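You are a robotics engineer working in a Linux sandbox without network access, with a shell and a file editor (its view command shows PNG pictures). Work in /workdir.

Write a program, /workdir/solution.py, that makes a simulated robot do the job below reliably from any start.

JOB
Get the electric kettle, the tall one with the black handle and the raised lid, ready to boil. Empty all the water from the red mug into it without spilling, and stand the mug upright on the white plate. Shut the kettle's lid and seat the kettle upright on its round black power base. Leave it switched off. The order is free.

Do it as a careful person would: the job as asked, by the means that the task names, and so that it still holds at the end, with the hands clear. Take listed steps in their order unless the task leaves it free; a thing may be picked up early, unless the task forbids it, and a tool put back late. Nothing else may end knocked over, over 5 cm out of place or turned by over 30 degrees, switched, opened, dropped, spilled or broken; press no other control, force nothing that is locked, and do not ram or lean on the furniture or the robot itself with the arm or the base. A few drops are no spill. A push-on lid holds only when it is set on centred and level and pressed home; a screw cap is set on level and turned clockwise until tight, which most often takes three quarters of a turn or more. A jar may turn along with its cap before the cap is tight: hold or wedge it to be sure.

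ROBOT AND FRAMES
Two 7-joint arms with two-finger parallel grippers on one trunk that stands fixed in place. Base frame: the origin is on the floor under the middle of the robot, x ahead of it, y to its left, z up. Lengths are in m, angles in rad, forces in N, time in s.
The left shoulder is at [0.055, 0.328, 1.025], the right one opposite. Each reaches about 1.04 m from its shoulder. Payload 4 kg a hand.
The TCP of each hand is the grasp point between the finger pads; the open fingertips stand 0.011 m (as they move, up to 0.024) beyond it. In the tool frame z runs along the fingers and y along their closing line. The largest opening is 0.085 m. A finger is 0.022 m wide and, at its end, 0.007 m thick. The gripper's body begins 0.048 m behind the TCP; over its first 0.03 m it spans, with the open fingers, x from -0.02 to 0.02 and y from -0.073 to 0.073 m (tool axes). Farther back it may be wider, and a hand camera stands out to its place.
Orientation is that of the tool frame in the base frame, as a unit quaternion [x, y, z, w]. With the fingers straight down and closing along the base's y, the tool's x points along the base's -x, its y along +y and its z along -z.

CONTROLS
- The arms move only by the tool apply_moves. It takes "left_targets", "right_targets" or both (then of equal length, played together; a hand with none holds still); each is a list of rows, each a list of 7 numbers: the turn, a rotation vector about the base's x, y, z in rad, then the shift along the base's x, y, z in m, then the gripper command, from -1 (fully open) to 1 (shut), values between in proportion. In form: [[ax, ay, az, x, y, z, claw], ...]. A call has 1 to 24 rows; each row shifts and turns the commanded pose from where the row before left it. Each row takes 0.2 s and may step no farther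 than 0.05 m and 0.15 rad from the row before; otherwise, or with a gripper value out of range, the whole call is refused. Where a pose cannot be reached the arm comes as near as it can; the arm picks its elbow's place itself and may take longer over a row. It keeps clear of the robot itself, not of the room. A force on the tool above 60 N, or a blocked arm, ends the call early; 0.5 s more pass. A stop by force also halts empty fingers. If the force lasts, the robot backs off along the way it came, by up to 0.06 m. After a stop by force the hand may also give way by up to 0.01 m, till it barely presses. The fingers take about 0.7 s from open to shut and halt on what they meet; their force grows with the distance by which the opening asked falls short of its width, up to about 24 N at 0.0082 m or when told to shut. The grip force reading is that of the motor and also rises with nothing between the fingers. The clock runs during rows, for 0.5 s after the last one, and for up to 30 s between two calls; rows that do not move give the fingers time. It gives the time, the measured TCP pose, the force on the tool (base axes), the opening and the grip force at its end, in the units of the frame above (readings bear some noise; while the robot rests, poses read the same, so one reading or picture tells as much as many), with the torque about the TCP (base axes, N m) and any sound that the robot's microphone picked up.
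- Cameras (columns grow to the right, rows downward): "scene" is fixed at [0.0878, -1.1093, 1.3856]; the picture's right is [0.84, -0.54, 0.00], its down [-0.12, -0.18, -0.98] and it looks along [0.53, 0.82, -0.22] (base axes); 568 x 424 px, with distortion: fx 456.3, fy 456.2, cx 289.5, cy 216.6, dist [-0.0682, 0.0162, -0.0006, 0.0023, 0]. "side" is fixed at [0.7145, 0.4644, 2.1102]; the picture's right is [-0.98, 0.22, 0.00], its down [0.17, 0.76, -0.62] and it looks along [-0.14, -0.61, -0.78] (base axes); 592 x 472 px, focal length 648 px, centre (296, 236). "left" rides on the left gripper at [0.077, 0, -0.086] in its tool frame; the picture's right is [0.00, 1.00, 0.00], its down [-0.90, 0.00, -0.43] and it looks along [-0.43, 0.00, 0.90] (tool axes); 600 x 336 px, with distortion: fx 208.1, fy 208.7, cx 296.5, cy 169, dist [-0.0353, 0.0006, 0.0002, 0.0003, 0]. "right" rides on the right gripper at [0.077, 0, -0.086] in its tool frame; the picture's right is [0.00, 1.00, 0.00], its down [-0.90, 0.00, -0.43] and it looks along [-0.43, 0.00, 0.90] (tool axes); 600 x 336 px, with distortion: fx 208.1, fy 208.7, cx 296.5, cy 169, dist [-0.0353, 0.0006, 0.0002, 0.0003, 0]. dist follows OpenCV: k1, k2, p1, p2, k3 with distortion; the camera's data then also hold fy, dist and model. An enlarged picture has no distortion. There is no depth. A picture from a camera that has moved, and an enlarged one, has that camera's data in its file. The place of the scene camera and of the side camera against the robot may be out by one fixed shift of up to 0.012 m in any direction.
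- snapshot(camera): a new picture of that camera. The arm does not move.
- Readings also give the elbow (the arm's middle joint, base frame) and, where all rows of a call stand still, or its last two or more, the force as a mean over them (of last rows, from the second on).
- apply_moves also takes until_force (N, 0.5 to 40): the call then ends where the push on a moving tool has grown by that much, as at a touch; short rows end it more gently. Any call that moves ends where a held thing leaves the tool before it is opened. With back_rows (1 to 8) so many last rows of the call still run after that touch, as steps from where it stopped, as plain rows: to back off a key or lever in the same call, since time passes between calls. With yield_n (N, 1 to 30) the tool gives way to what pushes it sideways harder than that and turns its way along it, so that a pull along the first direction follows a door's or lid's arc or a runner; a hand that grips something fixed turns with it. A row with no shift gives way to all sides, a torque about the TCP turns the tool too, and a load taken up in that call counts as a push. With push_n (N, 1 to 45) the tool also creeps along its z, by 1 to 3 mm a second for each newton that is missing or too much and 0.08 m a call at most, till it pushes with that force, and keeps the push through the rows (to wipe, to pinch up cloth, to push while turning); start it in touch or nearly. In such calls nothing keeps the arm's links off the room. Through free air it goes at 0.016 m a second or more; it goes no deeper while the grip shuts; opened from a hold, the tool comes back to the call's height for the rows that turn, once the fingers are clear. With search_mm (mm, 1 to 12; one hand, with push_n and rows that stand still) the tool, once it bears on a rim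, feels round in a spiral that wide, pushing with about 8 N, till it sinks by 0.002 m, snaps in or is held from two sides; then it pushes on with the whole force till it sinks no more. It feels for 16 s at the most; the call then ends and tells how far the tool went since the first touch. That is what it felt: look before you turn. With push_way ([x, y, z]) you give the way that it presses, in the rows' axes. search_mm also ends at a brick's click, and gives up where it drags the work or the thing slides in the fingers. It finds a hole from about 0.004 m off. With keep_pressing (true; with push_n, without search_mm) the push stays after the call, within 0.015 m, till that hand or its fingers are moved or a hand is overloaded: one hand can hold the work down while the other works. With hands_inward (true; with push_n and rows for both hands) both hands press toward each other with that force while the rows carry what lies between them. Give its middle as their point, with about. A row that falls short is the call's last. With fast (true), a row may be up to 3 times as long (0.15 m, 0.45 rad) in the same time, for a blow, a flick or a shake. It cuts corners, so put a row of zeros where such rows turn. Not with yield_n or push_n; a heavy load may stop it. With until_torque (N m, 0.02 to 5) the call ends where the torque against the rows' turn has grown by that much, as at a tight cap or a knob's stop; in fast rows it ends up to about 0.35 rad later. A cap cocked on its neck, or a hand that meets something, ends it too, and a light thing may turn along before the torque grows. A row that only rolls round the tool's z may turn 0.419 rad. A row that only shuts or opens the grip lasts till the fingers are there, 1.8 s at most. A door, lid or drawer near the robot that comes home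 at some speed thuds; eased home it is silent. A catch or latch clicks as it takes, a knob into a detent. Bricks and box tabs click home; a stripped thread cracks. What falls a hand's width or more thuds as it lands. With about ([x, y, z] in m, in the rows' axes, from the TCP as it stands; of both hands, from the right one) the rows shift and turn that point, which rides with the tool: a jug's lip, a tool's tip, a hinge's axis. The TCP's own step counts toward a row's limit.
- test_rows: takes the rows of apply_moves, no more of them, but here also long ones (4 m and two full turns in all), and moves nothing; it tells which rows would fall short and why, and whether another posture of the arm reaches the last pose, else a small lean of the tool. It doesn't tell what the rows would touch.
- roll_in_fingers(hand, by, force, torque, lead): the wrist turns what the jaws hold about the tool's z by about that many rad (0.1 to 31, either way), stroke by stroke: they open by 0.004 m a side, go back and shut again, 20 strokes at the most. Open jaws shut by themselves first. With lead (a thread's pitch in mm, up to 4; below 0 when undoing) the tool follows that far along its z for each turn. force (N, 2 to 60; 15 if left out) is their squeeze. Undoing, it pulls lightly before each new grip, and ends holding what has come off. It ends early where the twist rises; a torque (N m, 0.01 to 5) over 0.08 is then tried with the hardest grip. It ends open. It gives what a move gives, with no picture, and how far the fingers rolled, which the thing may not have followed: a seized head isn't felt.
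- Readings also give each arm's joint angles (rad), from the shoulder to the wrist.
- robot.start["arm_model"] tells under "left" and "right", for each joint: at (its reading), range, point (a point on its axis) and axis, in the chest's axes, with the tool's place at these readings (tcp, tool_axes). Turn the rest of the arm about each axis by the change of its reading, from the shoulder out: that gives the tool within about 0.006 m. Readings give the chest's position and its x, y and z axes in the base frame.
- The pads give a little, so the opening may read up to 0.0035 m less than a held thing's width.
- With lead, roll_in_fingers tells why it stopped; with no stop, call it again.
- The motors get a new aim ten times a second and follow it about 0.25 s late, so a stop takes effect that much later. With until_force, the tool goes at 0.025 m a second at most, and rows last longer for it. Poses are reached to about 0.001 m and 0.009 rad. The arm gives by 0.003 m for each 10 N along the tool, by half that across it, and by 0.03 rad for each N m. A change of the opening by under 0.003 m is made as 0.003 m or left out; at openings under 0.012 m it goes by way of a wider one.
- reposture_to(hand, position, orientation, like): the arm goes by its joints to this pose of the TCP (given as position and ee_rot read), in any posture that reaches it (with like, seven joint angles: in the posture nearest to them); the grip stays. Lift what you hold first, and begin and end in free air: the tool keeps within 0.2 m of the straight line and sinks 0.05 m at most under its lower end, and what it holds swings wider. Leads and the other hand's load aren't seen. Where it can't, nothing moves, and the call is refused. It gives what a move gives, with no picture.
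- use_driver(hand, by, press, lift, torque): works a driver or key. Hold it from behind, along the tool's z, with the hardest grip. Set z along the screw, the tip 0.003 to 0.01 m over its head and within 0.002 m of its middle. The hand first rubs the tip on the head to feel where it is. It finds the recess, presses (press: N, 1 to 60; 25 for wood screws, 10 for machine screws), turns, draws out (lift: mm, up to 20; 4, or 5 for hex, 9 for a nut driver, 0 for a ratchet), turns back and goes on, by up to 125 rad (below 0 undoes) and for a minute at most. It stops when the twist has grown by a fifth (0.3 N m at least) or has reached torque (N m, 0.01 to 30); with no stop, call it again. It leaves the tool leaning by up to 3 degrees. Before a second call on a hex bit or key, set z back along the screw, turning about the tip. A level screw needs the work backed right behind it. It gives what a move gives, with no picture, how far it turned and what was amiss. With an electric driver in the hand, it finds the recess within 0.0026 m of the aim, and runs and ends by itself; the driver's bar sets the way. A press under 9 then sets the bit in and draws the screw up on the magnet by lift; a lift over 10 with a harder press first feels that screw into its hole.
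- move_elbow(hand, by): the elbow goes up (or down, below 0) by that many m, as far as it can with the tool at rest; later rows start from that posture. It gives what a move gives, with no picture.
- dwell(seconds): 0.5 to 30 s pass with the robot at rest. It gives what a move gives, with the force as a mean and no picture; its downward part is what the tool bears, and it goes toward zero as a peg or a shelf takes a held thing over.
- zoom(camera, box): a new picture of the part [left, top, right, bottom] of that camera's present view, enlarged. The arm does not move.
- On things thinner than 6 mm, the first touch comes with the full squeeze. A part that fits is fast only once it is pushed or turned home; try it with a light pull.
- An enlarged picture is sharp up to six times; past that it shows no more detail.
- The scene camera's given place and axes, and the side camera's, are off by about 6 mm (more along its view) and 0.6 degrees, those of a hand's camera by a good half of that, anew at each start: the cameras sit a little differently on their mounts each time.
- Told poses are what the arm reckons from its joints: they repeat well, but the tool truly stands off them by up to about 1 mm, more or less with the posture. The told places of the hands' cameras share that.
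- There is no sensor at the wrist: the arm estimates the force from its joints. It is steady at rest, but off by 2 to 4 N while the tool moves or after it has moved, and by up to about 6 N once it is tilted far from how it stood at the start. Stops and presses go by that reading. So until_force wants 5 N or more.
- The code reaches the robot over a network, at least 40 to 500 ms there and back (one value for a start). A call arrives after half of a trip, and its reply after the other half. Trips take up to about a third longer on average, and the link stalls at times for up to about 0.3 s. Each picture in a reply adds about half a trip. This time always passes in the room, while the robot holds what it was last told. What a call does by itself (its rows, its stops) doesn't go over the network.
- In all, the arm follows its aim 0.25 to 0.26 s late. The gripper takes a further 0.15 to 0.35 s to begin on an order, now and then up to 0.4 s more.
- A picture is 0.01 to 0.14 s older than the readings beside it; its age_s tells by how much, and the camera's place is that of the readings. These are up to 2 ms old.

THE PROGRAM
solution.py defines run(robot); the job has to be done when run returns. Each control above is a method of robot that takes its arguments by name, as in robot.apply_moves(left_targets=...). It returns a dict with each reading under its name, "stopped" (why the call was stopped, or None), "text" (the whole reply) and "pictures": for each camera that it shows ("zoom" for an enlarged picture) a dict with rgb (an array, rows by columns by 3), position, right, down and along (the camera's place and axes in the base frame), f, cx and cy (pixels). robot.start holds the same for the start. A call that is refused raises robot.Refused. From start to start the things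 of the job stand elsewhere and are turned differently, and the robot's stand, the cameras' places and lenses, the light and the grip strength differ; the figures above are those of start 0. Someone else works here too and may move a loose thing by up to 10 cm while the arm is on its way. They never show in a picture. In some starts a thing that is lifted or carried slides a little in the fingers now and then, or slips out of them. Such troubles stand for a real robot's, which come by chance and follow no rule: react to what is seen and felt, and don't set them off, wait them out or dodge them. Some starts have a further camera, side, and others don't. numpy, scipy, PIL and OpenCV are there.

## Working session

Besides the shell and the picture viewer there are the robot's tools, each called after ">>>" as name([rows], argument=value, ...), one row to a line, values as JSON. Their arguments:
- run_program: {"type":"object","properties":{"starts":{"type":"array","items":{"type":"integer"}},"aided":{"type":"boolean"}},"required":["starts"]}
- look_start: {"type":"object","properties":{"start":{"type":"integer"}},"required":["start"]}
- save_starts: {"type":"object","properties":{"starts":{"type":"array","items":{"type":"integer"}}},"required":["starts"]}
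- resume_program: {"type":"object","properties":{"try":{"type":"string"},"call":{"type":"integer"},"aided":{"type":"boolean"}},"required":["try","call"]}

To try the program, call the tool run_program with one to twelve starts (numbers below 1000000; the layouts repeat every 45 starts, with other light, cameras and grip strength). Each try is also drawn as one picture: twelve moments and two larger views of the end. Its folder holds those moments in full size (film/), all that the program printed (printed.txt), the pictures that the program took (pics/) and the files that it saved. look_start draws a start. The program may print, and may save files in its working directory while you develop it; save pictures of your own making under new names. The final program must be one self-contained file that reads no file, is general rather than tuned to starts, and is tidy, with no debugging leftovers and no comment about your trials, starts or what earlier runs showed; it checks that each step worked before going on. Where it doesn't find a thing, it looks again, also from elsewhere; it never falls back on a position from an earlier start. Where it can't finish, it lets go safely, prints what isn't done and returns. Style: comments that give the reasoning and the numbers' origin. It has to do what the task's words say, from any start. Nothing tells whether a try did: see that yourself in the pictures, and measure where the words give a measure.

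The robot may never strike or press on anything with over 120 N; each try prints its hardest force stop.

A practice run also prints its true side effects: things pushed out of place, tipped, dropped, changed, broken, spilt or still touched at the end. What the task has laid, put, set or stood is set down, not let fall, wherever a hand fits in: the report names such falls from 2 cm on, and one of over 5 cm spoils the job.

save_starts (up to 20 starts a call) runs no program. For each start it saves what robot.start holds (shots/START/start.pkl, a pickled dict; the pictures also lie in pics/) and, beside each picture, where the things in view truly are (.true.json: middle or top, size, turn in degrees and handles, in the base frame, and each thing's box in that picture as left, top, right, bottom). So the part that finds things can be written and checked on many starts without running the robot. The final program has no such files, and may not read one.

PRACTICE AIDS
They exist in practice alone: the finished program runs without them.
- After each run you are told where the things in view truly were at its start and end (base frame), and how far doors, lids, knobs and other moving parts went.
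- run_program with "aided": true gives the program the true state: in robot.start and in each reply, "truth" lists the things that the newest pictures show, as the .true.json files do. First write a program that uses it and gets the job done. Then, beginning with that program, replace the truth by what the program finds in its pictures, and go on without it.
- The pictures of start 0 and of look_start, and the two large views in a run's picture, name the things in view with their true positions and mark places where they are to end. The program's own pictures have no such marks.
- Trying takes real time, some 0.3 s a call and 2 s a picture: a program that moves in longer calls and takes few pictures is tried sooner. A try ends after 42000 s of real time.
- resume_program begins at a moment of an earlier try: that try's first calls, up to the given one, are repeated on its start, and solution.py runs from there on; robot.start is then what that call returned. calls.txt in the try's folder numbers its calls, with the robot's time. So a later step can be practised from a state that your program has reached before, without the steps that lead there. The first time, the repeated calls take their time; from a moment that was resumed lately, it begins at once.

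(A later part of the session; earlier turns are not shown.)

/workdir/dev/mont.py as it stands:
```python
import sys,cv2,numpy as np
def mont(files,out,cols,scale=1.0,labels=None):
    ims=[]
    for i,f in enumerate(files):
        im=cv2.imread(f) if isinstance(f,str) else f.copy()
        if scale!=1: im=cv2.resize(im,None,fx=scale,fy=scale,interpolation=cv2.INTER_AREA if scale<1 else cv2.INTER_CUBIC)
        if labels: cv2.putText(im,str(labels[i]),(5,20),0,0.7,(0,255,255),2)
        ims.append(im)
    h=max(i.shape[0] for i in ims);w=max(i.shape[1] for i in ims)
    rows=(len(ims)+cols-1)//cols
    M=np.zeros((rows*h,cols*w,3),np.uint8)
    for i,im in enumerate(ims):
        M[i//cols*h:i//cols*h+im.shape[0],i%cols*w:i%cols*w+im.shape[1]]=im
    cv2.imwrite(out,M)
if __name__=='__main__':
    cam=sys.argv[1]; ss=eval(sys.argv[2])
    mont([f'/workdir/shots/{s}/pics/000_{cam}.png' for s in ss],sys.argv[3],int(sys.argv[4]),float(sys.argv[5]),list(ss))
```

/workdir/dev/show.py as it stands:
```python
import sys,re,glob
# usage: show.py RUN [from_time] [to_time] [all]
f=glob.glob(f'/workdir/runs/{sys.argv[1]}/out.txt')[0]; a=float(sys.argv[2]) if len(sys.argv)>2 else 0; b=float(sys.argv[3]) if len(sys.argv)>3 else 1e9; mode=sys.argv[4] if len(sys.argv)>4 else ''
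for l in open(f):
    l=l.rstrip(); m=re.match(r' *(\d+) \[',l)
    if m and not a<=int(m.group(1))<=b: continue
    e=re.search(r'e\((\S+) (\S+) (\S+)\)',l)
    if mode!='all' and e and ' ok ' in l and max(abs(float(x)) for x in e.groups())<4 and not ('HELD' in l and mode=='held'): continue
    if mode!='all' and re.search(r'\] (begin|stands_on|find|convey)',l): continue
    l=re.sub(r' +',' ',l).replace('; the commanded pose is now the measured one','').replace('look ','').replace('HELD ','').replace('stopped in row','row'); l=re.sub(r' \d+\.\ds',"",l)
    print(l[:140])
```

>>> run_program(starts=[36,81,1080,1127,1174,1220,1268,1315,1371,1423,1474,1528], aided=true)

```text
start 36: the program ran to its end; ended at 314 s after 351 calls; force stops 0; side effects: none; picture: runs/028_start36/film.png
truly, at the start (base frame, m): mug middle [0.653, -0.181, 0.967], turned 131.0 degrees; electric kettle middle [0.638, 0.042, 1.031], turned -120.0 degrees; side plate middle [0.682, -0.476, 0.93], turned 82.0 degrees; kettle lid middle [0.629, 0.025, 1.195], turned to 81.9 degrees (shut 0.0, open 82.0); kettle base middle [0.825, -0.451, 0.943], turned 118.0 degrees; hob screw middle [0.686, 0.35, 0.923], turned -87.0 degrees; hob screw middle [0.69, 0.44, 0.928], turned -90.0 degrees; hob screw middle [0.712, 0.382, 0.923], turned 47.0 degrees; insulating tape middle [0.7, 0.22, 0.929], turned -90.0 degrees; kettle switch middle [0.604, -0.016, 0.942], turned to -0.0 degrees (shut 0.0, open 14.0); tool drawer middle [0.615, 0.419, 0.774], slid to 0.0 (shut 0.0, open 0.42)
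truly, at the end (base frame, m): mug middle [0.653, -0.181, 0.967], turned 131.0 degrees; electric kettle middle [0.638, 0.042, 1.031], turned -120.0 degrees; side plate middle [0.682, -0.476, 0.93], turned 82.0 degrees; kettle lid middle [0.629, 0.025, 1.195], turned to 81.9 degrees (shut 0.0, open 82.0); kettle base middle [0.852, -0.45, 0.934], turned 116.0 degrees; microwave door middle [0.725, -0.813, 1.11], turned to 0.0 degrees (shut 0.0, open 95.0)
truly, parts that move: kettle lid turns from 0 (shut) to 82 (open) degrees: 81.9 at the start, 81.9 to 81.9 on the way, 81.9 at the end; kettle switch turns from 0 (shut) to 14 (open) degrees: -0 at the start, -0 to -0 on the way, -0 at the end; tool drawer slides from 0 (shut) to 420 (open) mm: 0 at the start, 0 to 0 on the way, 0 at the end; microwave door turns from 0 (shut) to 95 (open) degrees: 0 at the start, 0 to 0 on the way, 0 at the end; extension switch turns from -10 (shut) to 10 (open) degrees: 10 at the start, 10 to 10 on the way, 10 at the end

start 81: the program ran to its end; ended at 423 s after 426 calls; force stops 0; side effects: none; picture: runs/028_start81/film.png
truly, at the start (base frame, m): mug middle [0.653, -0.181, 0.967], turned 131.0 degrees; electric kettle middle [0.638, 0.042, 1.031], turned -120.0 degrees; side plate middle [0.682, -0.476, 0.93], turned 82.0 degrees; kettle lid middle [0.629, 0.025, 1.195], turned to 81.9 degrees (shut 0.0, open 82.0); kettle base middle [0.834, -0.46, 0.943], turned 123.0 degrees; hob screw middle [0.686, 0.35, 0.923], turned -87.0 degrees; hob screw middle [0.69, 0.44, 0.928], turned -90.0 degrees; hob screw middle [0.712, 0.382, 0.923], turned 47.0 degrees; insulating tape middle [0.7, 0.22, 0.929], turned -90.0 degrees; kettle switch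 middle [0.604, -0.016, 0.942], turned to -0.0 degrees (shut 0.0, open 14.0); tool drawer middle [0.615, 0.419, 0.774], slid to 0.0 (shut 0.0, open 0.42)
truly, at the end (base frame, m): mug middle [0.653, -0.181, 0.967], turned 131.0 degrees; electric kettle middle [0.638, 0.042, 1.031], turned -120.0 degrees; side plate middle [0.681, -0.476, 0.93], turned 82.0 degrees; kettle lid middle [0.629, 0.025, 1.195], turned to 81.9 degrees (shut 0.0, open 82.0); kettle base middle [0.853, -0.46, 0.934], turned 123.0 degrees; microwave door middle [0.725, -0.813, 1.11], turned to 0.0 degrees (shut 0.0, open 95.0)
truly, parts that move: kettle lid turns from 0 (shut) to 82 (open) degrees: 81.9 at the start, 81.9 to 81.9 on the way, 81.9 at the end; kettle switch turns from 0 (shut) to 14 (open) degrees: -0 at the start, -0 to -0 on the way, -0 at the end; tool drawer slides from 0 (shut) to 420 (open) mm: 0 at the start, 0 to 0 on the way, 0 at the end; microwave door turns from 0 (shut) to 95 (open) degrees: 0 at the start, 0 to 0 on the way, 0 at the end; extension switch turns from -10 (shut) to 10 (open) degrees: 10 at the start, 10 to 10 on the way, 10 at the end

start 1080: the program ran to its end; ended at 418 s after 480 calls; force stops 0; side effects: none; picture: runs/028_start1080/film.png
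truly, at the start (base frame, m): mug middle [0.496, -0.259, 0.967], turned 126.0 degrees; electric kettle middle [0.629, -0.089, 1.031], turned -170.0 degrees; side plate middle [0.567, -0.514, 0.93], turned 83.0 degrees; kettle lid middle [0.61, -0.093, 1.195], turned to 81.9 degrees (shut 0.0, open 82.0); kettle base middle [0.828, -0.568, 0.931], turned -83.0 degrees; hob screw middle [0.586, 0.25, 0.923], turned -87.0 degrees; hob screw middle [0.612, 0.282, 0.923], turned 47.0 degrees; blanking cap middle [0.62, 0.47, 0.944], turned -90.0 degrees; gas union middle [0.62, 0.47, 0.935], turned -90.0 degrees; kettle switch middle [0.563, -0.101, 0.942], turned to -0.0 degrees (shut 0.0, open 14.0); insulating tape middle [0.6, 0.12, 0.929], turned -90.0 degrees; tool drawer middle [0.515, 0.319, 0.774], slid to 0.0 (shut 0.0, open 0.42); hob screw middle [0.704, 0.32, 0.932], turned -90.0 degrees; cross-head screwdriver middle [0.55, 0.68, 0.934], turned 86.0 degrees; screw dish middle [0.72, 0.32, 0.933], turned -90.0 degrees; hob screw middle [0.724, 0.335, 0.927], turned 48.0 degrees
truly, at the end (base frame, m): mug middle [0.55, -0.514, 0.974], turned -180.0 degrees; electric kettle middle [0.81, -0.542, 1.047], turned 118.0 degrees; side plate middle [0.567, -0.514, 0.93], turned 83.0 degrees; kettle lid middle [0.822, -0.567, 1.155], turned to -0.0 degrees (shut 0.0, open 82.0); kettle base middle [0.828, -0.568, 0.931], turned -83.0 degrees; blanking cap middle [0.62, 0.47, 0.944], turned -90.0 degrees
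truly, parts that move: kettle lid turns from 0 (shut) to 82 (open) degrees: 81.9 at the start, -0 to 81.9 on the way, -0 at the end; kettle switch turns from 0 (shut) to 14 (open) degrees: -0 at the start, -0 to -0 on the way, 0 at the end; tool drawer slides from 0 (shut) to 420 (open) mm: 0 at the start, 0 to 0 on the way, 0 at the end; extension switch turns from -10 (shut) to 10 (open) degrees: 10 at the start, 10 to 10 on the way, 10 at the end; microwave door turns from 0 (shut) to 95 (open) degrees: 0 at the start, 0 to 0 on the way, 0 at the end

start 1127: the program ran to its end; ended at 289 s after 363 calls; force stops 0; side effects: none; picture: runs/028_start1127/film.png
truly, at the start (base frame, m): mug middle [0.543, -0.176, 0.967], turned -28.0 degrees; electric kettle middle [0.538, 0.02, 1.031], turned 153.0 degrees; side plate middle [0.563, -0.471, 0.93], turned -21.0 degrees; kettle lid middle [0.521, 0.028, 1.195], turned to 81.9 degrees (shut 0.0, open 82.0); kettle base middle [0.679, -0.621, 0.931], turned 129.0 degrees; hob screw middle [0.586, 0.3, 0.923], turned -87.0 degrees; hob screw middle [0.59, 0.39, 0.928], turned -90.0 degrees; hob screw middle [0.612, 0.332, 0.923], turned 47.0 degrees; insulating tape middle [0.6, 0.17, 0.929], turned -90.0 degrees; kettle switch middle [0.479, 0.051, 0.942], turned to -0.0 degrees (shut 0.0, open 14.0); tool drawer middle [0.515, 0.369, 0.774], slid to 0.0 (shut 0.0, open 0.42); screw dish middle [0.72, 0.37, 0.933], turned -90.0 degrees; hob screw middle [0.73, 0.356, 0.932], turned -90.0 degrees; kettle cord middle [0.752, -0.304, 0.935]; cooker knob middle [0.725, 0.2, 0.931], turned 178.0 degrees; cooker knob middle [0.75, 0.28, 0.931], turned -115.0 degrees
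truly, at the end (base frame, m): mug middle [0.546, -0.478, 0.974], turned -160.0 degrees; electric kettle middle [0.694, -0.593, 1.047], turned 58.0 degrees; side plate middle [0.563, -0.471, 0.93], turned -21.0 degrees; kettle lid middle [0.678, -0.617, 1.155], turned to -0.0 degrees (shut 0.0, open 82.0); kettle base middle [0.679, -0.621, 0.931], turned 129.0 degrees; microwave door middle [0.625, -0.863, 1.11], turned to 0.0 degrees (shut 0.0, open 95.0)
truly, parts that move: kettle lid turns from 0 (shut) to 82 (open) degrees: 81.9 at the start, -0 to 81.9 on the way, -0 at the end; kettle switch turns from 0 (shut) to 14 (open) degrees: -0 at the start, -0 to -0 on the way, 0 at the end; tool drawer slides from 0 (shut) to 420 (open) mm: 0 at the start, 0 to 0 on the way, 0 at the end; microwave door turns from 0 (shut) to 95 (open) degrees: 0 at the start, 0 to 0 on the way, 0 at the end; extension switch turns from -10 (shut) to 10 (open) degrees: 10 at the start, 10 to 10 on the way, 10 at the end

start 1174: the program ran to its end; ended at 560 s after 435 calls; force stops 0; side effects: none; picture: runs/028_start1174/film.png
truly, at the start (base frame, m): mug middle [0.572, -0.25, 0.967], turned -84.0 degrees; electric kettle middle [0.579, -0.048, 1.031], turned 23.0 degrees; side plate middle [0.569, -0.555, 0.93], turned 84.0 degrees; kettle lid middle [0.596, -0.04, 1.195], turned to 81.9 degrees (shut 0.0, open 82.0); kettle base middle [0.793, -0.346, 0.932], turned 169.0 degrees; hob screw middle [0.59, 0.34, 0.928], turned -90.0 degrees; hob screw middle [0.586, 0.25, 0.923], turned -87.0 degrees; hob screw middle [0.612, 0.282, 0.923], turned 47.0 degrees; blanking cap middle [0.62, 0.47, 0.944], turned -90.0 degrees; gas union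 middle [0.62, 0.47, 0.935], turned -90.0 degrees; insulating tape middle [0.6, 0.12, 0.929], turned -90.0 degrees; tool drawer middle [0.515, 0.319, 0.774], slid to 0.0 (shut 0.0, open 0.42); cross-head screwdriver middle [0.55, 0.68, 0.934], turned 86.0 degrees; screw dish middle [0.72, 0.32, 0.933], turned -90.0 degrees; hob screw middle [0.724, 0.335, 0.927], turned 48.0 degrees; detail brush middle [0.69, 0.515, 0.928], turned -114.0 degrees
truly, at the end (base frame, m): mug middle [0.552, -0.561, 0.974], turned -160.0 degrees; electric kettle middle [0.792, -0.378, 1.047], turned -89.0 degrees; side plate middle [0.569, -0.555, 0.93], turned 84.0 degrees; kettle lid middle [0.792, -0.349, 1.155], turned to -0.0 degrees (shut 0.0, open 82.0); kettle base middle [0.793, -0.346, 0.931], turned 169.0 degrees; blanking cap middle [0.62, 0.47, 0.944], turned -90.0 degrees
truly, parts that move: kettle lid turns from 0 (shut) to 82 (open) degrees: 81.9 at the start, -0 to 81.9 on the way, -0 at the end; tool drawer slides from 0 (shut) to 420 (open) mm: 0 at the start, 0 to 0 on the way, 0 at the end; kettle switch turns from 0 (shut) to 14 (open) degrees: -0 at the start, -0 to -0 on the way, 0 at the end; extension switch turns from -10 (shut) to 10 (open) degrees: 10 at the start, 10 to 10 on the way, 10 at the end; microwave door turns from 0 (shut) to 95 (open) degrees: 0 at the start, 0 to 0 on the way, 0 at the end

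start 1220: the program ran to its end; ended at 323 s after 406 calls; force stops 0; side effects: none; picture: runs/028_start1220/film.png
truly, at the start (base frame, m): mug middle [0.619, -0.161, 0.967], turned -86.0 degrees; electric kettle middle [0.615, 0.065, 1.031], turned 80.0 degrees; side plate middle [0.636, -0.393, 0.93], turned -76.0 degrees; kettle lid middle [0.618, 0.084, 1.195], turned to 81.9 degrees (shut 0.0, open 82.0); kettle base middle [0.939, -0.388, 0.931], turned 7.0 degrees; hob screw middle [0.686, 0.35, 0.923], turned -87.0 degrees; kettle switch middle [0.627, 0.131, 0.942], turned to -0.0 degrees (shut 0.0, open 14.0); hob screw middle [0.69, 0.44, 0.928], turned -90.0 degrees; hob screw middle [0.712, 0.382, 0.923], turned 47.0 degrees; insulating tape middle [0.7, 0.22, 0.929], turned -90.0 degrees; tool drawer middle [0.615, 0.419, 0.774], slid to 0.0 (shut 0.0, open 0.42)
truly, at the end (base frame, m): mug middle [0.639, -0.41, 0.974], turned -80.0 degrees; electric kettle middle [0.932, -0.356, 1.047], turned 96.0 degrees; side plate middle [0.636, -0.393, 0.93], turned -76.0 degrees; kettle lid middle [0.935, -0.385, 1.155], turned to -0.0 degrees (shut 0.0, open 82.0); kettle base middle [0.939, -0.388, 0.931], turned 7.0 degrees; pan support middle [0.215, -0.771, 1.053], turned -127.0 degrees; microwave door middle [0.725, -0.813, 1.11], turned to 0.0 degrees (shut 0.0, open 95.0)
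truly, parts that move: kettle lid turns from 0 (shut) to 82 (open) degrees: 81.9 at the start, -0 to 81.9 on the way, -0 at the end; kettle switch turns from 0 (shut) to 14 (open) degrees: -0 at the start, -0 to -0 on the way, 0 at the end; tool drawer slides from 0 (shut) to 420 (open) mm: 0 at the start, 0 to 0 on the way, 0 at the end; microwave door turns from 0 (shut) to 95 (open) degrees: 0 at the start, 0 to 0 on the way, 0 at the end; extension switch turns from -10 (shut) to 10 (open) degrees: 10 at the start, 10 to 10 on the way, 10 at the end

start 1268: the program ran to its end; ended at 494 s after 450 calls; force stops 0; side effects: none; picture: runs/028_start1268/film.png
truly, at the start (base frame, m): mug middle [0.457, -0.471, 0.967], turned -138.0 degrees; electric kettle middle [0.512, -0.254, 1.031], turned 5.0 degrees; side plate middle [0.436, -0.734, 0.93], turned 11.0 degrees; kettle lid middle [0.532, -0.252, 1.195], turned to 81.9 degrees (shut 0.0, open 82.0); kettle base middle [0.76, -0.835, 0.931], turned -96.0 degrees; cross-head screwdriver middle [0.45, 0.48, 0.934], turned 86.0 degrees; blanking cap middle [0.52, 0.27, 0.944], turned -90.0 degrees; gas union middle [0.52, 0.27, 0.935], turned -90.0 degrees; kettle switch middle [0.579, -0.249, 0.942], turned to -0.0 degrees (shut 0.0, open 14.0); pliers middle [0.521, 0.498, 0.928], turned -81.0 degrees; detail brush middle [0.59, 0.315, 0.928], turned -114.0 degrees; hob screw middle [0.49, 0.14, 0.928], turned -90.0 degrees; insulating tape middle [0.5, -0.08, 0.929], turned -90.0 degrees; hob screw middle [0.512, 0.082, 0.923], turned 47.0 degrees; wire brush middle [0.598, 0.57, 0.94], turned -79.0 degrees; hob screw middle [0.486, 0.05, 0.923], turned -87.0 degrees
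truly, at the end (base frame, m): mug middle [0.419, -0.733, 0.974], turned -180.0 degrees; electric kettle middle [0.728, -0.846, 1.047], turned -157.0 degrees; side plate middle [0.436, -0.734, 0.93], turned 11.0 degrees; kettle lid middle [0.754, -0.835, 1.155], turned to -0.0 degrees (shut 0.0, open 82.0); kettle base middle [0.76, -0.835, 0.931], turned -96.0 degrees; blanking cap middle [0.52, 0.27, 0.944], turned -90.0 degrees; cross-head screwdriver middle [0.45, 0.48, 0.934], turned 86.0 degrees; gas union middle [0.52, 0.27, 0.935], turned -90.0 degrees; detail brush middle [0.59, 0.315, 0.928], turned -114.0 degrees
truly, parts that move: kettle lid turns from 0 (shut) to 82 (open) degrees: 81.9 at the start, 0 to 81.9 on the way, -0 at the end; kettle switch turns from 0 (shut) to 14 (open) degrees: -0 at the start, -0 to -0 on the way, 0 at the end; extension switch turns from -10 (shut) to 10 (open) degrees: 10 at the start, 10 to 10 on the way, 10 at the end; microwave door turns from 0 (shut) to 95 (open) degrees: 0 at the start, 0 to 0 on the way, 0 at the end

start 1315: the program ran to its end; ended at 475 s after 453 calls; force stops 0; side effects: none; picture: runs/028_start1315/film.png
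truly, at the start (base frame, m): mug middle [0.52, -0.185, 0.967], turned 25.0 degrees; electric kettle middle [0.631, -0.018, 1.031], turned 14.0 degrees; side plate middle [0.552, -0.497, 0.93], turned -91.0 degrees; kettle lid middle [0.65, -0.013, 1.195], turned to 81.9 degrees (shut 0.0, open 82.0); kettle base middle [0.788, -0.521, 0.931], turned -150.0 degrees; hob screw middle [0.586, 0.3, 0.923], turned -87.0 degrees; hob screw middle [0.59, 0.39, 0.928], turned -90.0 degrees; hob screw middle [0.612, 0.332, 0.923], turned 47.0 degrees; insulating tape middle [0.6, 0.17, 0.929], turned -90.0 degrees; tool drawer middle [0.515, 0.369, 0.774], slid to 0.0 (shut 0.0, open 0.42); screw dish middle [0.72, 0.37, 0.933], turned -90.0 degrees; hob screw middle [0.73, 0.356, 0.932], turned -90.0 degrees; hob screw middle [0.724, 0.385, 0.927], turned 48.0 degrees; cooker knob middle [0.725, 0.2, 0.931], turned 178.0 degrees; cooker knob middle [0.75, 0.28, 0.931], turned -115.0 degrees; cross-head screwdriver middle [0.55, 0.73, 0.934], turned 86.0 degrees
truly, at the end (base frame, m): mug middle [0.552, -0.514, 0.974], turned -90.0 degrees; electric kettle middle [0.782, -0.49, 1.047], turned 96.0 degrees; side plate middle [0.552, -0.497, 0.93], turned -91.0 degrees; kettle lid middle [0.784, -0.518, 1.155], turned to -0.0 degrees (shut 0.0, open 82.0); kettle base middle [0.788, -0.521, 0.931], turned -150.0 degrees; microwave door middle [0.625, -0.863, 1.11], turned to 0.0 degrees (shut 0.0, open 95.0)
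truly, parts that move: kettle lid turns from 0 (shut) to 82 (open) degrees: 81.9 at the start, -0 to 82 on the way, -0 at the end; tool drawer slides from 0 (shut) to 420 (open) mm: 0 at the start, 0 to 0 on the way, 0 at the end; microwave door turns from 0 (shut) to 95 (open) degrees: 0 at the start, 0 to 0 on the way, 0 at the end; kettle switch turns from 0 (shut) to 14 (open) degrees: -0 at the start, -0 to -0 on the way, 0 at the end; extension switch turns from -10 (shut) to 10 (open) degrees: 10 at the start, 10 to 10 on the way, 10 at the end

start 1371: the program ran to its end; ended at 728 s after 512 calls; force stops 0; side effects: spilled 34 ml or g; steel pot was pushed out of place; something was spilt; picture: runs/028_start1371/film.png
truly, at the start (base frame, m): mug middle [0.485, -0.31, 0.967], turned 175.0 degrees; electric kettle middle [0.596, -0.032, 1.031], turned -83.0 degrees; side plate middle [0.566, -0.551, 0.93], turned -24.0 degrees; kettle lid middle [0.599, -0.051, 1.195], turned to 81.9 degrees (shut 0.0, open 82.0); kettle base middle [0.907, -0.599, 0.931], turned -85.0 degrees; hob screw middle [0.54, 0.34, 0.928], turned -90.0 degrees; hob screw middle [0.536, 0.25, 0.923], turned -87.0 degrees; hob screw middle [0.562, 0.282, 0.923], turned 47.0 degrees; blanking cap middle [0.57, 0.47, 0.944], turned -90.0 degrees; gas union middle [0.57, 0.47, 0.935], turned -90.0 degrees; insulating tape middle [0.55, 0.12, 0.929], turned -90.0 degrees; hob screw middle [0.654, 0.32, 0.932], turned -90.0 degrees; screw dish middle [0.67, 0.32, 0.933], turned -90.0 degrees; hob screw middle [0.674, 0.335, 0.927], turned 48.0 degrees; hob screw middle [0.68, 0.306, 0.932], turned -90.0 degrees; tool drawer middle [0.465, 0.319,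 0.774], slid to 0.0 (shut 0.0, open 0.42)
truly, at the end (base frame, m): mug middle [0.561, -0.537, 0.974], turned 112.0 degrees; electric kettle middle [0.895, -0.567, 1.047], turned 108.0 degrees; side plate middle [0.566, -0.551, 0.93], turned -24.0 degrees; kettle lid middle [0.903, -0.594, 1.155], turned to -0.0 degrees (shut 0.0, open 82.0); kettle base middle [0.907, -0.599, 0.931], turned -85.0 degrees; blanking cap middle [0.57, 0.47, 0.944], turned -90.0 degrees; microwave door middle [0.575, -0.913, 1.11], turned to 0.0 degrees (shut 0.0, open 95.0); gas union middle [0.57, 0.47, 0.935], turned -90.0 degrees
truly, parts that move: kettle lid turns from 0 (shut) to 82 (open) degrees: 81.9 at the start, -0 to 81.9 on the way, -0 at the end; tool drawer slides from 0 (shut) to 420 (open) mm: 0 at the start, 0 to 0 on the way, 0 at the end; microwave door turns from 0 (shut) to 95 (open) degrees: 0 at the start, 0 to 0 on the way, 0 at the end; kettle switch turns from 0 (shut) to 14 (open) degrees: -0 at the start, -0 to -0 on the way, 0 at the end; extension switch turns from -10 (shut) to 10 (open) degrees: 10 at the start, 10 to 10 on the way, 10 at the end

start 1423: the program ran to its end; ended at 372 s after 375 calls; force stops 0; side effects: none; picture: runs/028_start1423/film.png
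truly, at the start (base frame, m): mug middle [0.601, -0.159, 0.967], turned 20.0 degrees; electric kettle middle [0.666, 0.061, 1.031], turned 74.0 degrees; side plate middle [0.647, -0.356, 0.93], turned -104.0 degrees; kettle lid middle [0.67, 0.08, 1.195], turned to 81.9 degrees (shut 0.0, open 82.0); kettle base middle [0.909, -0.504, 0.934], turned 101.0 degrees; hob screw middle [0.686, 0.35, 0.923], turned -87.0 degrees; hob screw middle [0.69, 0.44, 0.928], turned -90.0 degrees; hob screw middle [0.712, 0.382, 0.923], turned 47.0 degrees; insulating tape middle [0.7, 0.22, 0.929], turned -90.0 degrees; kettle switch middle [0.684, 0.125, 0.942], turned to -0.0 degrees (shut 0.0, open 14.0); tool drawer middle [0.615, 0.419, 0.774], slid to 0.0 (shut 0.0, open 0.42)
truly, at the end (base frame, m): mug middle [0.649, -0.371, 0.974], turned -83.0 degrees; electric kettle middle [0.889, -0.477, 1.047], turned 120.0 degrees; side plate middle [0.647, -0.356, 0.93], turned -104.0 degrees; kettle lid middle [0.904, -0.502, 1.155], turned to -0.0 degrees (shut 0.0, open 82.0); kettle base middle [0.909, -0.503, 0.931], turned 101.0 degrees; pan support middle [0.215, -0.771, 1.053], turned -127.0 degrees; microwave door middle [0.725, -0.813, 1.11], turned to 0.0 degrees (shut 0.0, open 95.0)
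truly, parts that move: kettle lid turns from 0 (shut) to 82 (open) degrees: 81.9 at the start, -0 to 81.9 on the way, -0 at the end; kettle switch turns from 0 (shut) to 14 (open) degrees: -0 at the start, -0 to -0 on the way, 0 at the end; tool drawer slides from 0 (shut) to 420 (open) mm: 0 at the start, 0 to 0 on the way, 0 at the end; microwave door turns from 0 (shut) to 95 (open) degrees: 0 at the start, 0 to 0 on the way, 0 at the end; extension switch turns from -10 (shut) to 10 (open) degrees: 10 at the start, 10 to 10 on the way, 10 at the end

start 1474: the program ran to its end; ended at 364 s after 415 calls; force stops 0; side effects: none; picture: runs/028_start1474/film.png
truly, at the start (base frame, m): mug middle [0.653, -0.193, 0.967], turned -16.0 degrees; electric kettle middle [0.65, 0.052, 1.031], turned 138.0 degrees; side plate middle [0.636, -0.492, 0.93], turned -78.0 degrees; kettle lid middle [0.635, 0.065, 1.195], turned to 81.9 degrees (shut 0.0, open 82.0); kettle base middle [0.932, -0.375, 0.931], turned -173.0 degrees; hob screw middle [0.686, 0.35, 0.923], turned -87.0 degrees; kettle switch middle [0.601, 0.097, 0.942], turned to -0.0 degrees (shut 0.0, open 14.0); hob screw middle [0.69, 0.44, 0.928], turned -90.0 degrees; hob screw middle [0.712, 0.382, 0.923], turned 47.0 degrees; insulating tape middle [0.7, 0.22, 0.929], turned -90.0 degrees; tool drawer middle [0.615, 0.419, 0.774], slid to 0.0 (shut 0.0, open 0.42)
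truly, at the end (base frame, m): mug middle [0.636, -0.509, 0.974], turned -90.0 degrees; electric kettle middle [0.911, -0.35, 1.047], turned 131.0 degrees; side plate middle [0.636, -0.492, 0.93], turned -78.0 degrees; kettle lid middle [0.929, -0.372, 1.155], turned to -0.0 degrees (shut 0.0, open 82.0); kettle base middle [0.932, -0.375, 0.931], turned -173.0 degrees; pan support middle [0.215, -0.771, 1.053], turned -127.0 degrees; microwave door middle [0.725, -0.813, 1.11], turned to 0.0 degrees (shut 0.0, open 95.0)
truly, parts that move: kettle lid turns from 0 (shut) to 82 (open) degrees: 81.9 at the start, -0 to 81.9 on the way, -0 at the end; kettle switch turns from 0 (shut) to 14 (open) degrees: -0 at the start, -0 to -0 on the way, 0 at the end; tool drawer slides from 0 (shut) to 420 (open) mm: 0 at the start, 0 to 0 on the way, 0 at the end; microwave door turns from 0 (shut) to 95 (open) degrees: 0 at the start, 0 to 0 on the way, 0 at the end; extension switch turns from -10 (shut) to 10 (open) degrees: 10 at the start, 10 to 10 on the way, 10 at the end; microwave level dial turns from 0 (shut) to 180 (open) degrees: 180 at the start, 180 to 180 on the way, 180 at the end; microwave time dial turns from 0 (shut) to 300 (open) degrees: 0 at the start, 0 to 0 on the way, 0 at the end

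start 1528: the program ran to its end; ended at 323 s after 398 calls; force stops 0; side effects: none; picture: runs/028_start1528/film.png
truly, at the start (base frame, m): mug middle [0.564, -0.224, 0.967], turned 8.0 degrees; electric kettle middle [0.575, -0.028, 1.031], turned 166.0 degrees; side plate middle [0.561, -0.501, 0.93], turned 14.0 degrees; kettle lid middle [0.556, -0.024, 1.195], turned to 81.9 degrees (shut 0.0, open 82.0); kettle base middle [0.843, -0.541, 0.931], turned -177.0 degrees; hob screw middle [0.59, 0.34, 0.928], turned -90.0 degrees; hob screw middle [0.586, 0.25, 0.923], turned -87.0 degrees; hob screw middle [0.612, 0.282, 0.923], turned 47.0 degrees; blanking cap middle [0.62, 0.47, 0.944], turned -90.0 degrees; gas union middle [0.62, 0.47, 0.935], turned -90.0 degrees; insulating tape middle [0.6, 0.12, 0.929], turned -90.0 degrees; tool drawer middle [0.515, 0.319, 0.774], slid to 0.0 (shut 0.0, open 0.42); cross-head screwdriver middle [0.55, 0.68, 0.934], turned 86.0 degrees; kettle switch middle [0.51, -0.011, 0.942], turned to -0.0 degrees (shut 0.0, open 14.0); screw dish middle [0.72, 0.32, 0.933], turned -90.0 degrees; detail brush middle [0.69, 0.515, 0.928], turned -114.0 degrees
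truly, at the end (base frame, m): mug middle [0.545, -0.508, 0.974], turned -159.0 degrees; electric kettle middle [0.829, -0.514, 1.047], turned 109.0 degrees; side plate middle [0.561, -0.501, 0.93], turned 14.0 degrees; kettle lid middle [0.838, -0.541, 1.155], turned to -0.0 degrees (shut 0.0, open 82.0); kettle base middle [0.843, -0.541, 0.931], turned -177.0 degrees; blanking cap middle [0.62, 0.47, 0.944], turned -90.0 degrees
truly, parts that move: kettle lid turns from 0 (shut) to 82 (open) degrees: 81.9 at the start, -0 to 81.9 on the way, -0 at the end; tool drawer slides from 0 (shut) to 420 (open) mm: 0 at the start, 0 to 0 on the way, 0 at the end; kettle switch turns from 0 (shut) to 14 (open) degrees: -0 at the start, -0 to -0 on the way, 0 at the end; extension switch turns from -10 (shut) to 10 (open) degrees: 10 at the start, 10 to 10 on the way, 10 at the end; microwave door turns from 0 (shut) to 95 (open) degrees: 0 at the start, 0 to 0 on the way, 0 at the end
```

```bash
cd /workdir; grep -v "stops so far" runs/028_start36/out.txt | cut -c1-200 | head -60; grep -v "stops so far" runs/028_start81/out.txt | cut -c1-200 | tail -8
```

```text
    5 [2/0] find
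   31 [39/30]    trusted ['right', 'left', 'side']
   31 [39/30]    identify mug ok a0.85/552 e(0 0 0) y131/131 t0/0 old  2.2s #4
   31 [39/30]    identify kettle ok a0.81/2519 e(1 0 -0) y-120/-120 t0/0 old  4.7s #5
   31 [39/30]    identify plate ok a0.86/686 e(-1 -0 0) t0/0 old  0.4s #6
   31 [39/30]    identify power base ok a0.76/1049 e(-1 -1 1) t10/10 old  0.7s #7
   31 [39/30]    spot [0. 0. 0.]
   31 [39/30] clear_plate
   31 [39/30] begin 
   31 [39/30]    plan right cost 0.4 az 9 pitch 55
   54 [45/32]    look mug ok a0.83/244 e(-0 -1 -0) y132/131 t0/0  0.2s #8
   54 [48/35]    look kettle ok a0.78/1272 e(1 -0 -1) y-120/-120 t0/0  0.7s #9
   59 [52/38]    look plate ok a0.87/211 e(-1 -0 0) t0/0  0.2s #10
   59 [55/41]    look power base ok a0.73/475 e(-1 -1 1) t10/10  0.3s #11
   65 [56/41]    exit 0.0 [-0.07  -0.012  0.037]
   72 [62/44]    look plate ok a0.94/335 e(-1 -0 0) t0/0  0.2s #12
   72 [65/47]    look power base ok a0.76/511 e(-2 -1 0) t3/2  0.3s #13
   72 [65/47] RETRY the power base still lies on the plate [-1. -2.  1.] 0.0
   72 [65/47] clear_plate
   72 [65/47] begin 
   72 [65/47]    plan right cost 0.7 az 9 pitch 45
   77 [71/49]    look mug ok a0.83/237 e(-0 -1 -0) y131/131 t0/0  0.2s #14
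   77 [74/52]    look kettle ok a0.82/1179 e(1 -0 -1) y-120/-120 t0/0  0.7s #15
   82 [78/55]    look plate ok a0.90/243 e(-1 -0 0) t0/0  0.2s #16
   82 [81/58]    look power base ok a0.74/495 e(-2 -1 0) t3/2  0.3s #17
   88 [82/58]    exit 0.1 [-0.073 -0.011  0.031]
   95 [88/61]    look plate ok a0.93/280 e(-1 -0 0) t0/0  0.2s #18
   95 [91/64]    look power base ok a0.74/513 e(-1 -1 0) t3/2  0.4s #19
   95 [91/64] RETRY the power base still lies on the plate [ 0. -1.  2.] 0.0
   95 [91/64] clear_plate
   95 [91/64] begin 
   95 [91/64]    plan right cost 0.5 az 8 pitch 55
   99 [97/66]    look mug ok a0.83/243 e(-0 -0 -0) y132/131 t0/0  0.2s #20
   99 [100/69]    look kettle ok a0.78/1271 e(1 -0 -1) y-120/-120 t0/0  0.7s #21
  104 [104/72]    look plate ok a0.88/247 e(-1 -0 0) t0/0  0.2s #22
  104 [107/75]    look power base ok a0.74/435 e(-1 -1 0) t3/2  0.2s #23
  110 [108/75]    exit 0.2 [-0.097 -0.015  0.051]
  116 [114/78]    look plate ok a0.94/332 e(-1 -0 0) t0/0  0.2s #24
  116 [117/81]    look power base ok a0.76/511 e(-2 -0 0) t3/2  0.4s #25
  116 [117/81] RETRY the power base still lies on the plate [-0. -1.  0.] 0.0
  116 [117/81] clear_plate
  116 [117/81] begin 
  116 [117/81]    plan right cost 0.7 az 9 pitch 65
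  120 [123/83]    look mug ok a0.83/242 e(-0 -0 -0) y131/131 t0/0  0.2s #26
  120 [126/86]    look kettle ok a0.80/1202 e(1 -0 -1) y-120/-120 t0/0  0.8s #27
  126 [130/89]    look plate ok a0.89/253 e(-1 -0 0) t0/0  0.2s #28
  126 [133/92]    look power base ok a0.73/417 e(-2 -0 0) t3/2  0.3s #29
  132 [134/92]    exit 0.1 [-0.067 -0.011  0.043]
  139 [140/95]    look plate ok a0.94/328 e(-1 -0 0) t0/0  0.2s #30
  139 [143/98]    look power base ok a0.77/511 e(-2 -1 -0) t3/2  0.3s #31
  139 [143/98] RETRY the power base still lies on the plate [ 0. -1.  2.] 0.0
  139 [143/98] clear_plate
  139 [143/98] begin 
  139 [143/98]    plan right cost 0.9 az 9 pitch 55
  143 [149/100]    look mug ok a0.84/242 e(-0 -0 -0) y131/131 t0/0  0.2s #32
  143 [152/103]    look kettle ok a0.79/1269 e(1 -0 -1) y-120/-120 t0/0  0.7s #33
  148 [156/106]    look plate ok a0.88/247 e(-1 -0 0) t0/0  0.2s #34
  148 [159/109]    look power base ok a0.75/437 e(-2 -1 -0) t3/2  0.3s #35
  154 [160/109]    exit 0.3 [-0.07  -0.011  0.037]
  160 [166/112]    look plate ok a0.94/333 e(-1 -0 0) t0/0  0.2s #36
  405 [410/297]    look plate ok a0.92/338 e(2 1 -0) t0/0  0.2s #76
  405 [414/301]    look power base ok a0.74/674 e(1 0 -0) t2/2  0.4s #77
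  413 [415/301]    exit 0.7 [-0.074 -0.006  0.031]
  420 [422/305]    look plate ok a0.94/395 e(2 1 -0) t0/0  0.2s #78
  420 [426/309]    look power base ok a0.73/690 e(1 -0 -0) t2/2  0.3s #79
  420 [426/309] RETRY the power base still lies on the plate [ 2. -2. -2.] 0.0
Not done: clear plate, empty mug, place mug, shut lid, seat kettle (the power base still lies on the plate).
  420 [426/309] end
```

```bash
cd /workdir && python3 dev/show.py 028_start1371 0 1000 held | grep -v "stops so far" | cut -c1-200 | head -110
```

```text
 41 [39/30] trusted ['right', 'left', 'side']
 41 [39/30] spot [0. 0. 0.]
 41 [39/30] clear_plate
 41 [39/30] empty_mug
 41 [55/46] swivel kettle
 41 [55/46] plan right cost 0.7 az 11 pitch 40
 119 [75/57] release right F [-1. -2. -0.] gap 0.0255
 127 [80/60] exit 0.4 [-0.039 -0.096 0.038]
 138 [89/66] plan right cost 3.2 az 75 pitch 25
 181 [108/78] lift right F [-2. 2. 2.] gap 0.0127
 183 [112/81] mug ok a0.76/349 e(0 1 1) y167/167 t7/7 gap0.0120 F[-2. 3. -6.] #25
 187 [116/84] mug ok a0.77/344 e(1 2 1) y167/167 t0/0 gap0.0120 F[-2. 3. -8.] #26
 187 [116/84] go_on 1.3
 195 [121/87] mug ok a0.70/333 e(0 1 -0) y167/166 t1/1 gap0.0120 F[-1. 4. -6.] #27
 206 [129/93] mug ok a0.80/352 e(-0 1 0) y179/179 t0/0 gap0.0120 F[-3. 3. -5.] #29
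 216 [136/99] mug ok a0.78/336 e(-1 2 0) y-179/-180 t28/27 gap0.0120 F[-3. 4. -7.] #31
 216 [138/101] end pose: tilt 112 yaw -174 [-0.08 0.029 0.322] q [-0.6 0.6 -1.1 1.5 2.1 -1.1 -1.8]
 216 [140/103] lid True 81.8 #33
 226 [145/106] mug ok a0.57/243 e(-1 1 0) y-64/-64 t111/111 gap0.0120 F[-4. 3. -3.] #34
 237 [147/106] place_mug
 237 [147/106] go_on 2.2
 239 [152/109] mug ok a0.79/349 e(-1 2 -0) y-179/-179 t1/1 gap0.0120 F[-2. 3. -3.] #35
 246 [157/113] mug ok a0.71/319 e(1 1 -1) y145/145 t1/1 gap0.0120 F[-3. 4. -5.] #37
 259 [164/118] mug ok a0.75/261 e(2 1 -0) y110/110 t0/0 gap0.0120 F[-2. 2. -5.] #39
 259 [166/120] end pose: tilt 0 yaw 110 [ 0. -0. 0.006] q [-1.5 0.7 -0.9 2.2 1.5 -0.7 -0.3]
 259 [166/120] set_down right F [-2. 2. -5.] gap 0.012
 264 [170/123] mug ok a0.75/258 e(2 1 0) y110/110 t0/0 gap0.0120 F[-2. 2. -4.] #41
 269 [171/123] release right F [-3. 2. -2.] gap 0.012
 275 [176/126] exit 2.1 [-0.048 -0.01 0.011]
 285 [188/135] on seat [ 0.002 -0.003 -0. ] tilt 0.4 True
 285 [188/135] shut_lid
 285 [194/141] plan right cost 1.3 az 45 pitch 40
 313 [210/150] lid False 2.9 #51
 313 [210/150] plan right cost 0.5 az 45 pitch 45
 331 [226/158] > appl heard: click
 336 [228/158] seat_kettle
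 336 [234/164] on seat [-0.32 0.584 -0.013] tilt 0.1 False
 336 [244/174] plan right cost 2.4 az 68 pitch 14
 384 [261/184] lift right F [-3. 2. -2.] gap 0.0375
 387 [265/187] kettle ok a0.71/993 e(-0 2 2) y-25/-25 t3/3 gap0.0408 F[ -3. 1. -18.] tq0.93 z0.018 #65
 387 [265/187] go_on 1.3
 392 [270/190] kettle ok a0.71/992 e(-1 2 2) y-25/-25 t3/3 gap0.0408 F[ -2. 2. -19.] tq0.93 z0.048 #66
 403 [277/195] kettle NOT SEEN a0.19/960 e(-22 19 28) y-87/-144 t3/50 gap0.0260 F[ -3. 5. -11.] tq0.82 z0.049 #68
 411 [282/198] kettle NOT SEEN a0.28/1009 e(-22 19 28) y-87/-144 t3/50 gap0.0260 F[ -3. 5. -11.] tq0.82 z0.049 #69
 419 [284/198] put_back right F [ -3. 5. -11.] gap 0.026
 427 [289/201] kettle NOT SEEN a0.17/976 e(-93 98 27) y-27/149 t3/30 gap0.0260 F[-7. -2. 6.] tq0.93 z0.051 #70
 441 [295/201] release right F [-9. 2. 8.] gap 0.0245
 444 [308/213] identify kettle NOT SEEN a0.22/757 e(87 -89 -28) y-17/147 t0/28 #72
 444 [308/213] kettle NOT SEEN a0.22/757 e(-96 102 24) y-27/147 t3/28 #73
 459 [322/226] identify kettle NOT SEEN a0.15/880 e(-265 169 -29) y6/147 t0/31 #75
 459 [322/226] kettle NOT SEEN a0.15/880 e(-102 102 23) y-27/147 t3/31 #76
 459 [322/226] exit 0.1 [-0.033 -0.072 0.009]
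 477 [337/239] identify kettle NOT SEEN a0.15/599 e(68 -427 -28) y-7/157 t0/24 #78
 477 [337/239] kettle NOT SEEN a0.15/599 e(-75 143 24) y-27/157 t3/24 #79
 493 [352/253] identify kettle NOT SEEN a0.21/817 e(5 -14 -25) y1/164 t0/20 #81
 493 [352/253] kettle NOT SEEN a0.21/817 e(-73 128 27) y-27/164 t3/20 #82
 493 [352/253] exit 0.5 [-0.021 -0.045 0.005]
 510 [368/267] identify kettle NOT SEEN a0.22/1091 e(94 -5 -24) y-3/180 t0/18 #84
 510 [368/267] kettle NOT SEEN a0.22/1091 e(-61 158 28) y-27/180 t3/18 #85
 529 [382/280] identify kettle NOT SEEN a0.25/1019 e(87 -17 -25) y-40/176 t0/20 #87
 529 [382/280] kettle NOT SEEN a0.25/1019 e(-65 144 27) y-27/176 t3/20 #88
 529 [382/280] exit 0.7 [0. 0. 0.]
 549 [385/280] RETRY the kettle is not seen in the hand [ -2. 4. -17.] 0.0565
 549 [385/280] exit 0.8 [0. 0. 0.]
 552 [387/280] > appl row 3 (right hand): the arm was blocked (hand on something outside)
 554 [388/280] seat_kettle
 554 [402/294] identify kettle NOT SEEN a0.16/857 e(-227 214 -199) y0/167 t0/34 #90
 554 [402/294] kettle NOT SEEN a0.16/857 e(-61 142 -147) y-27/167 t3/34 #91
 554 [402/294] RETRY the kettle is not to be seen [ -2. 4. -18.] 0.056
 583 [403/294] > repo heard: thud
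 593 [417/304] spot [0. 0. 0.]
 593 [417/304] seat_kettle
 593 [423/310] on seat [-0.206 0.574 -0.013] tilt 0.2 False
 593 [435/322] plan right cost 3.2 az 94 pitch 8
 649 [453/332] lift right F [-4. 2. 2.] gap 0.038
 653 [457/335] kettle ok a0.72/981 e(-0 2 1) y-173/-174 t3/3 gap0.0408 F[ -2. 3. -16.] tq0.76 z0.021 #106
 653 [457/335] go_on 3.7
 658 [462/338] kettle ok a0.70/983 e(0 2 0) y-173/-174 t3/3 gap0.0408 F[ -4. 3. -17.] tq0.77 z0.045 #107
 666 [468/343] kettle ok a0.73/899 e(2 2 0) y149/148 t5/5 gap0.0428 F[ -4. 3. -18.] tq0.72 z0.037 #109
 675 [473/347] kettle ok a0.73/814 e(3 1 -0) y108/108 t2/2 gap0.0425 F[ -4. 3. -17.] tq0.95 z0.046 #111
 675 [475/349] end pose: tilt 3 yaw 110 [-0. 0. 0.019] q [-1. 1.2 -1.4 1.4 -1.1 -0. 2.7]
 675 [475/349] set_down right F [ -4. 3. -17.] gap 0.0425
 682 [479/352] kettle ok a0.74/815 e(3 2 0) y108/107 t2/2 gap0.0425 F[ -3. 3. -16.] tq1.02 z0.029 #113
 692 [482/352] release right F [-6. 6. -2.] gap 0.04
 701 [487/355] exit 2.3 [-0.077 -0.019 0.012]
 711 [498/363] on seat [-0.001 0.002 0.001] tilt 0.2 True
 719 [500/363] place_mug
 719 [506/369] on seat [ 0.002 -0.003 -0.001] tilt 0.4 True
 719 [506/369] seat_kettle
 719 [512/375] on seat [-0.002 0.002 -0. ] tilt 0.3 True
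Done: mug emptied and on the plate, lid shut, kettle on its base.
 719 [512/375] end
```

```bash
cd /workdir && cat dev/pm.py; grep -v "stops so far" runs/028_start1371/out.txt | awk '$1>=336 && $1<=445' | cut -c1-190; python3 dev/pm.py 028_start1371 "[185,186,187,188,189,190,193,194,195,196,197,198]" 3 0.75
```

```text
import sys,glob; sys.path.insert(0,'/workdir/dev')
from mont import mont
# usage: pm.py RUN "[indices by order, start pictures left out]" cols scale
run=sys.argv[1]; cols=int(sys.argv[3]); sc=float(sys.argv[4]) if len(sys.argv)>4 else 1
d=f'/workdir/runs/{run}'
al=[f for f in sorted(glob.glob(f'{d}/pics/*.png')) if '/000_' not in f]
ids=range(len(al)) if sys.argv[2]=='all' else eval(sys.argv[2])
fs=[al[i] for i in ids if -len(al)<=i<len(al)]
mont(fs,'/workdir/v/a.png',cols,sc,[f'{i}' for i in ids][:len(fs)]); print(len(al))
  336 [228/158] seat_kettle
  336 [228/158] stands_on kettle power base 
  336 [231/161]    look kettle ok a0.72/987 e(-1 1 0) y-26/-26 t0/0  0.5s #55
  336 [234/164]    look power base ok a0.65/504 e(2 2 -0) t0/0  0.2s #56
  336 [234/164]    on seat [-0.32   0.584 -0.013] tilt 0.1 False
  336 [236/166]    look mug ok a0.76/180 e(2 1 -1) y113/112 t0/0  0.7s #57
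  336 [239/169]    look kettle ok a0.72/987 e(-1 1 0) y-26/-26 t0/0  2.0s #58
  336 [241/171]    look plate ok a0.96/208 e(2 1 -0) t0/0  0.2s #59
  336 [244/174]    look power base ok a0.66/504 e(2 2 -0) t0/0  0.3s #60
  336 [244/174] begin 
  336 [244/174]    plan right cost 2.4 az 68 pitch 14
  365 [248/175]    look mug ok a0.80/80 e(3 -2 -3) y111/112 t1/0  0.1s #61
  365 [251/178]    look kettle ok a0.71/1083 e(-1 1 0) y-26/-26 t0/0  0.4s #62
  371 [255/181]    look kettle ok a0.72/1103 e(-1 2 0) y-26/-26 t0/0  2.0s #63
  376 [259/184]    look kettle ok a0.72/1069 e(-1 1 0) y-26/-26 t0/0  0.5s #64
  384 [261/184] lift right F [-3.  2. -2.] gap 0.0375
  387 [265/187]    look kettle ok a0.71/993 e(-0 2 2) y-25/-25 t3/3  HELD gap0.0408 F[ -3.   1. -18.] tq0.93 z0.018 0.5s #65
  387 [265/187] convey right  power base F [ -3.   1. -18.] gap 0.0408
  387 [265/187]    go_on 1.3
  392 [270/190]    look kettle ok a0.71/992 e(-1 2 2) y-25/-25 t3/3  HELD gap0.0408 F[ -2.   2. -19.] tq0.93 z0.048 0.7s #66
  392 [272/192]    look power base ok a0.69/330 e(2 2 -0) t0/0  0.2s #67
  403 [277/195]    look kettle NOT SEEN a0.19/960 e(-22 19 28) y-87/-144 t3/50  HELD gap0.0260 F[ -3.   5. -11.] tq0.82 z0.049 3.3s #68
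  411 [282/198]    look kettle NOT SEEN a0.28/1009 e(-22 19 28) y-87/-144 t3/50  HELD gap0.0260 F[ -3.   5. -11.] tq0.82 z0.049 3.2s #69
  419 [284/198] put_back right F [ -3.   5. -11.] gap 0.026
  427 [289/201]    look kettle NOT SEEN a0.17/976 e(-93 98 27) y-27/149 t3/30  HELD gap0.0260 F[-7. -2.  6.] tq0.93 z0.051 2.8s #70
  441 [295/201] release right  F [-9.  2.  8.] gap 0.0245
  444 [308/213]    identify kettle NOT SEEN a0.22/757 e(87 -89 -28) y-17/147 t0/28  3.9s #72
  444 [308/213]    look kettle NOT SEEN a0.22/757 e(-96 102 24) y-27/147 t3/28  6.4s #73
375
```

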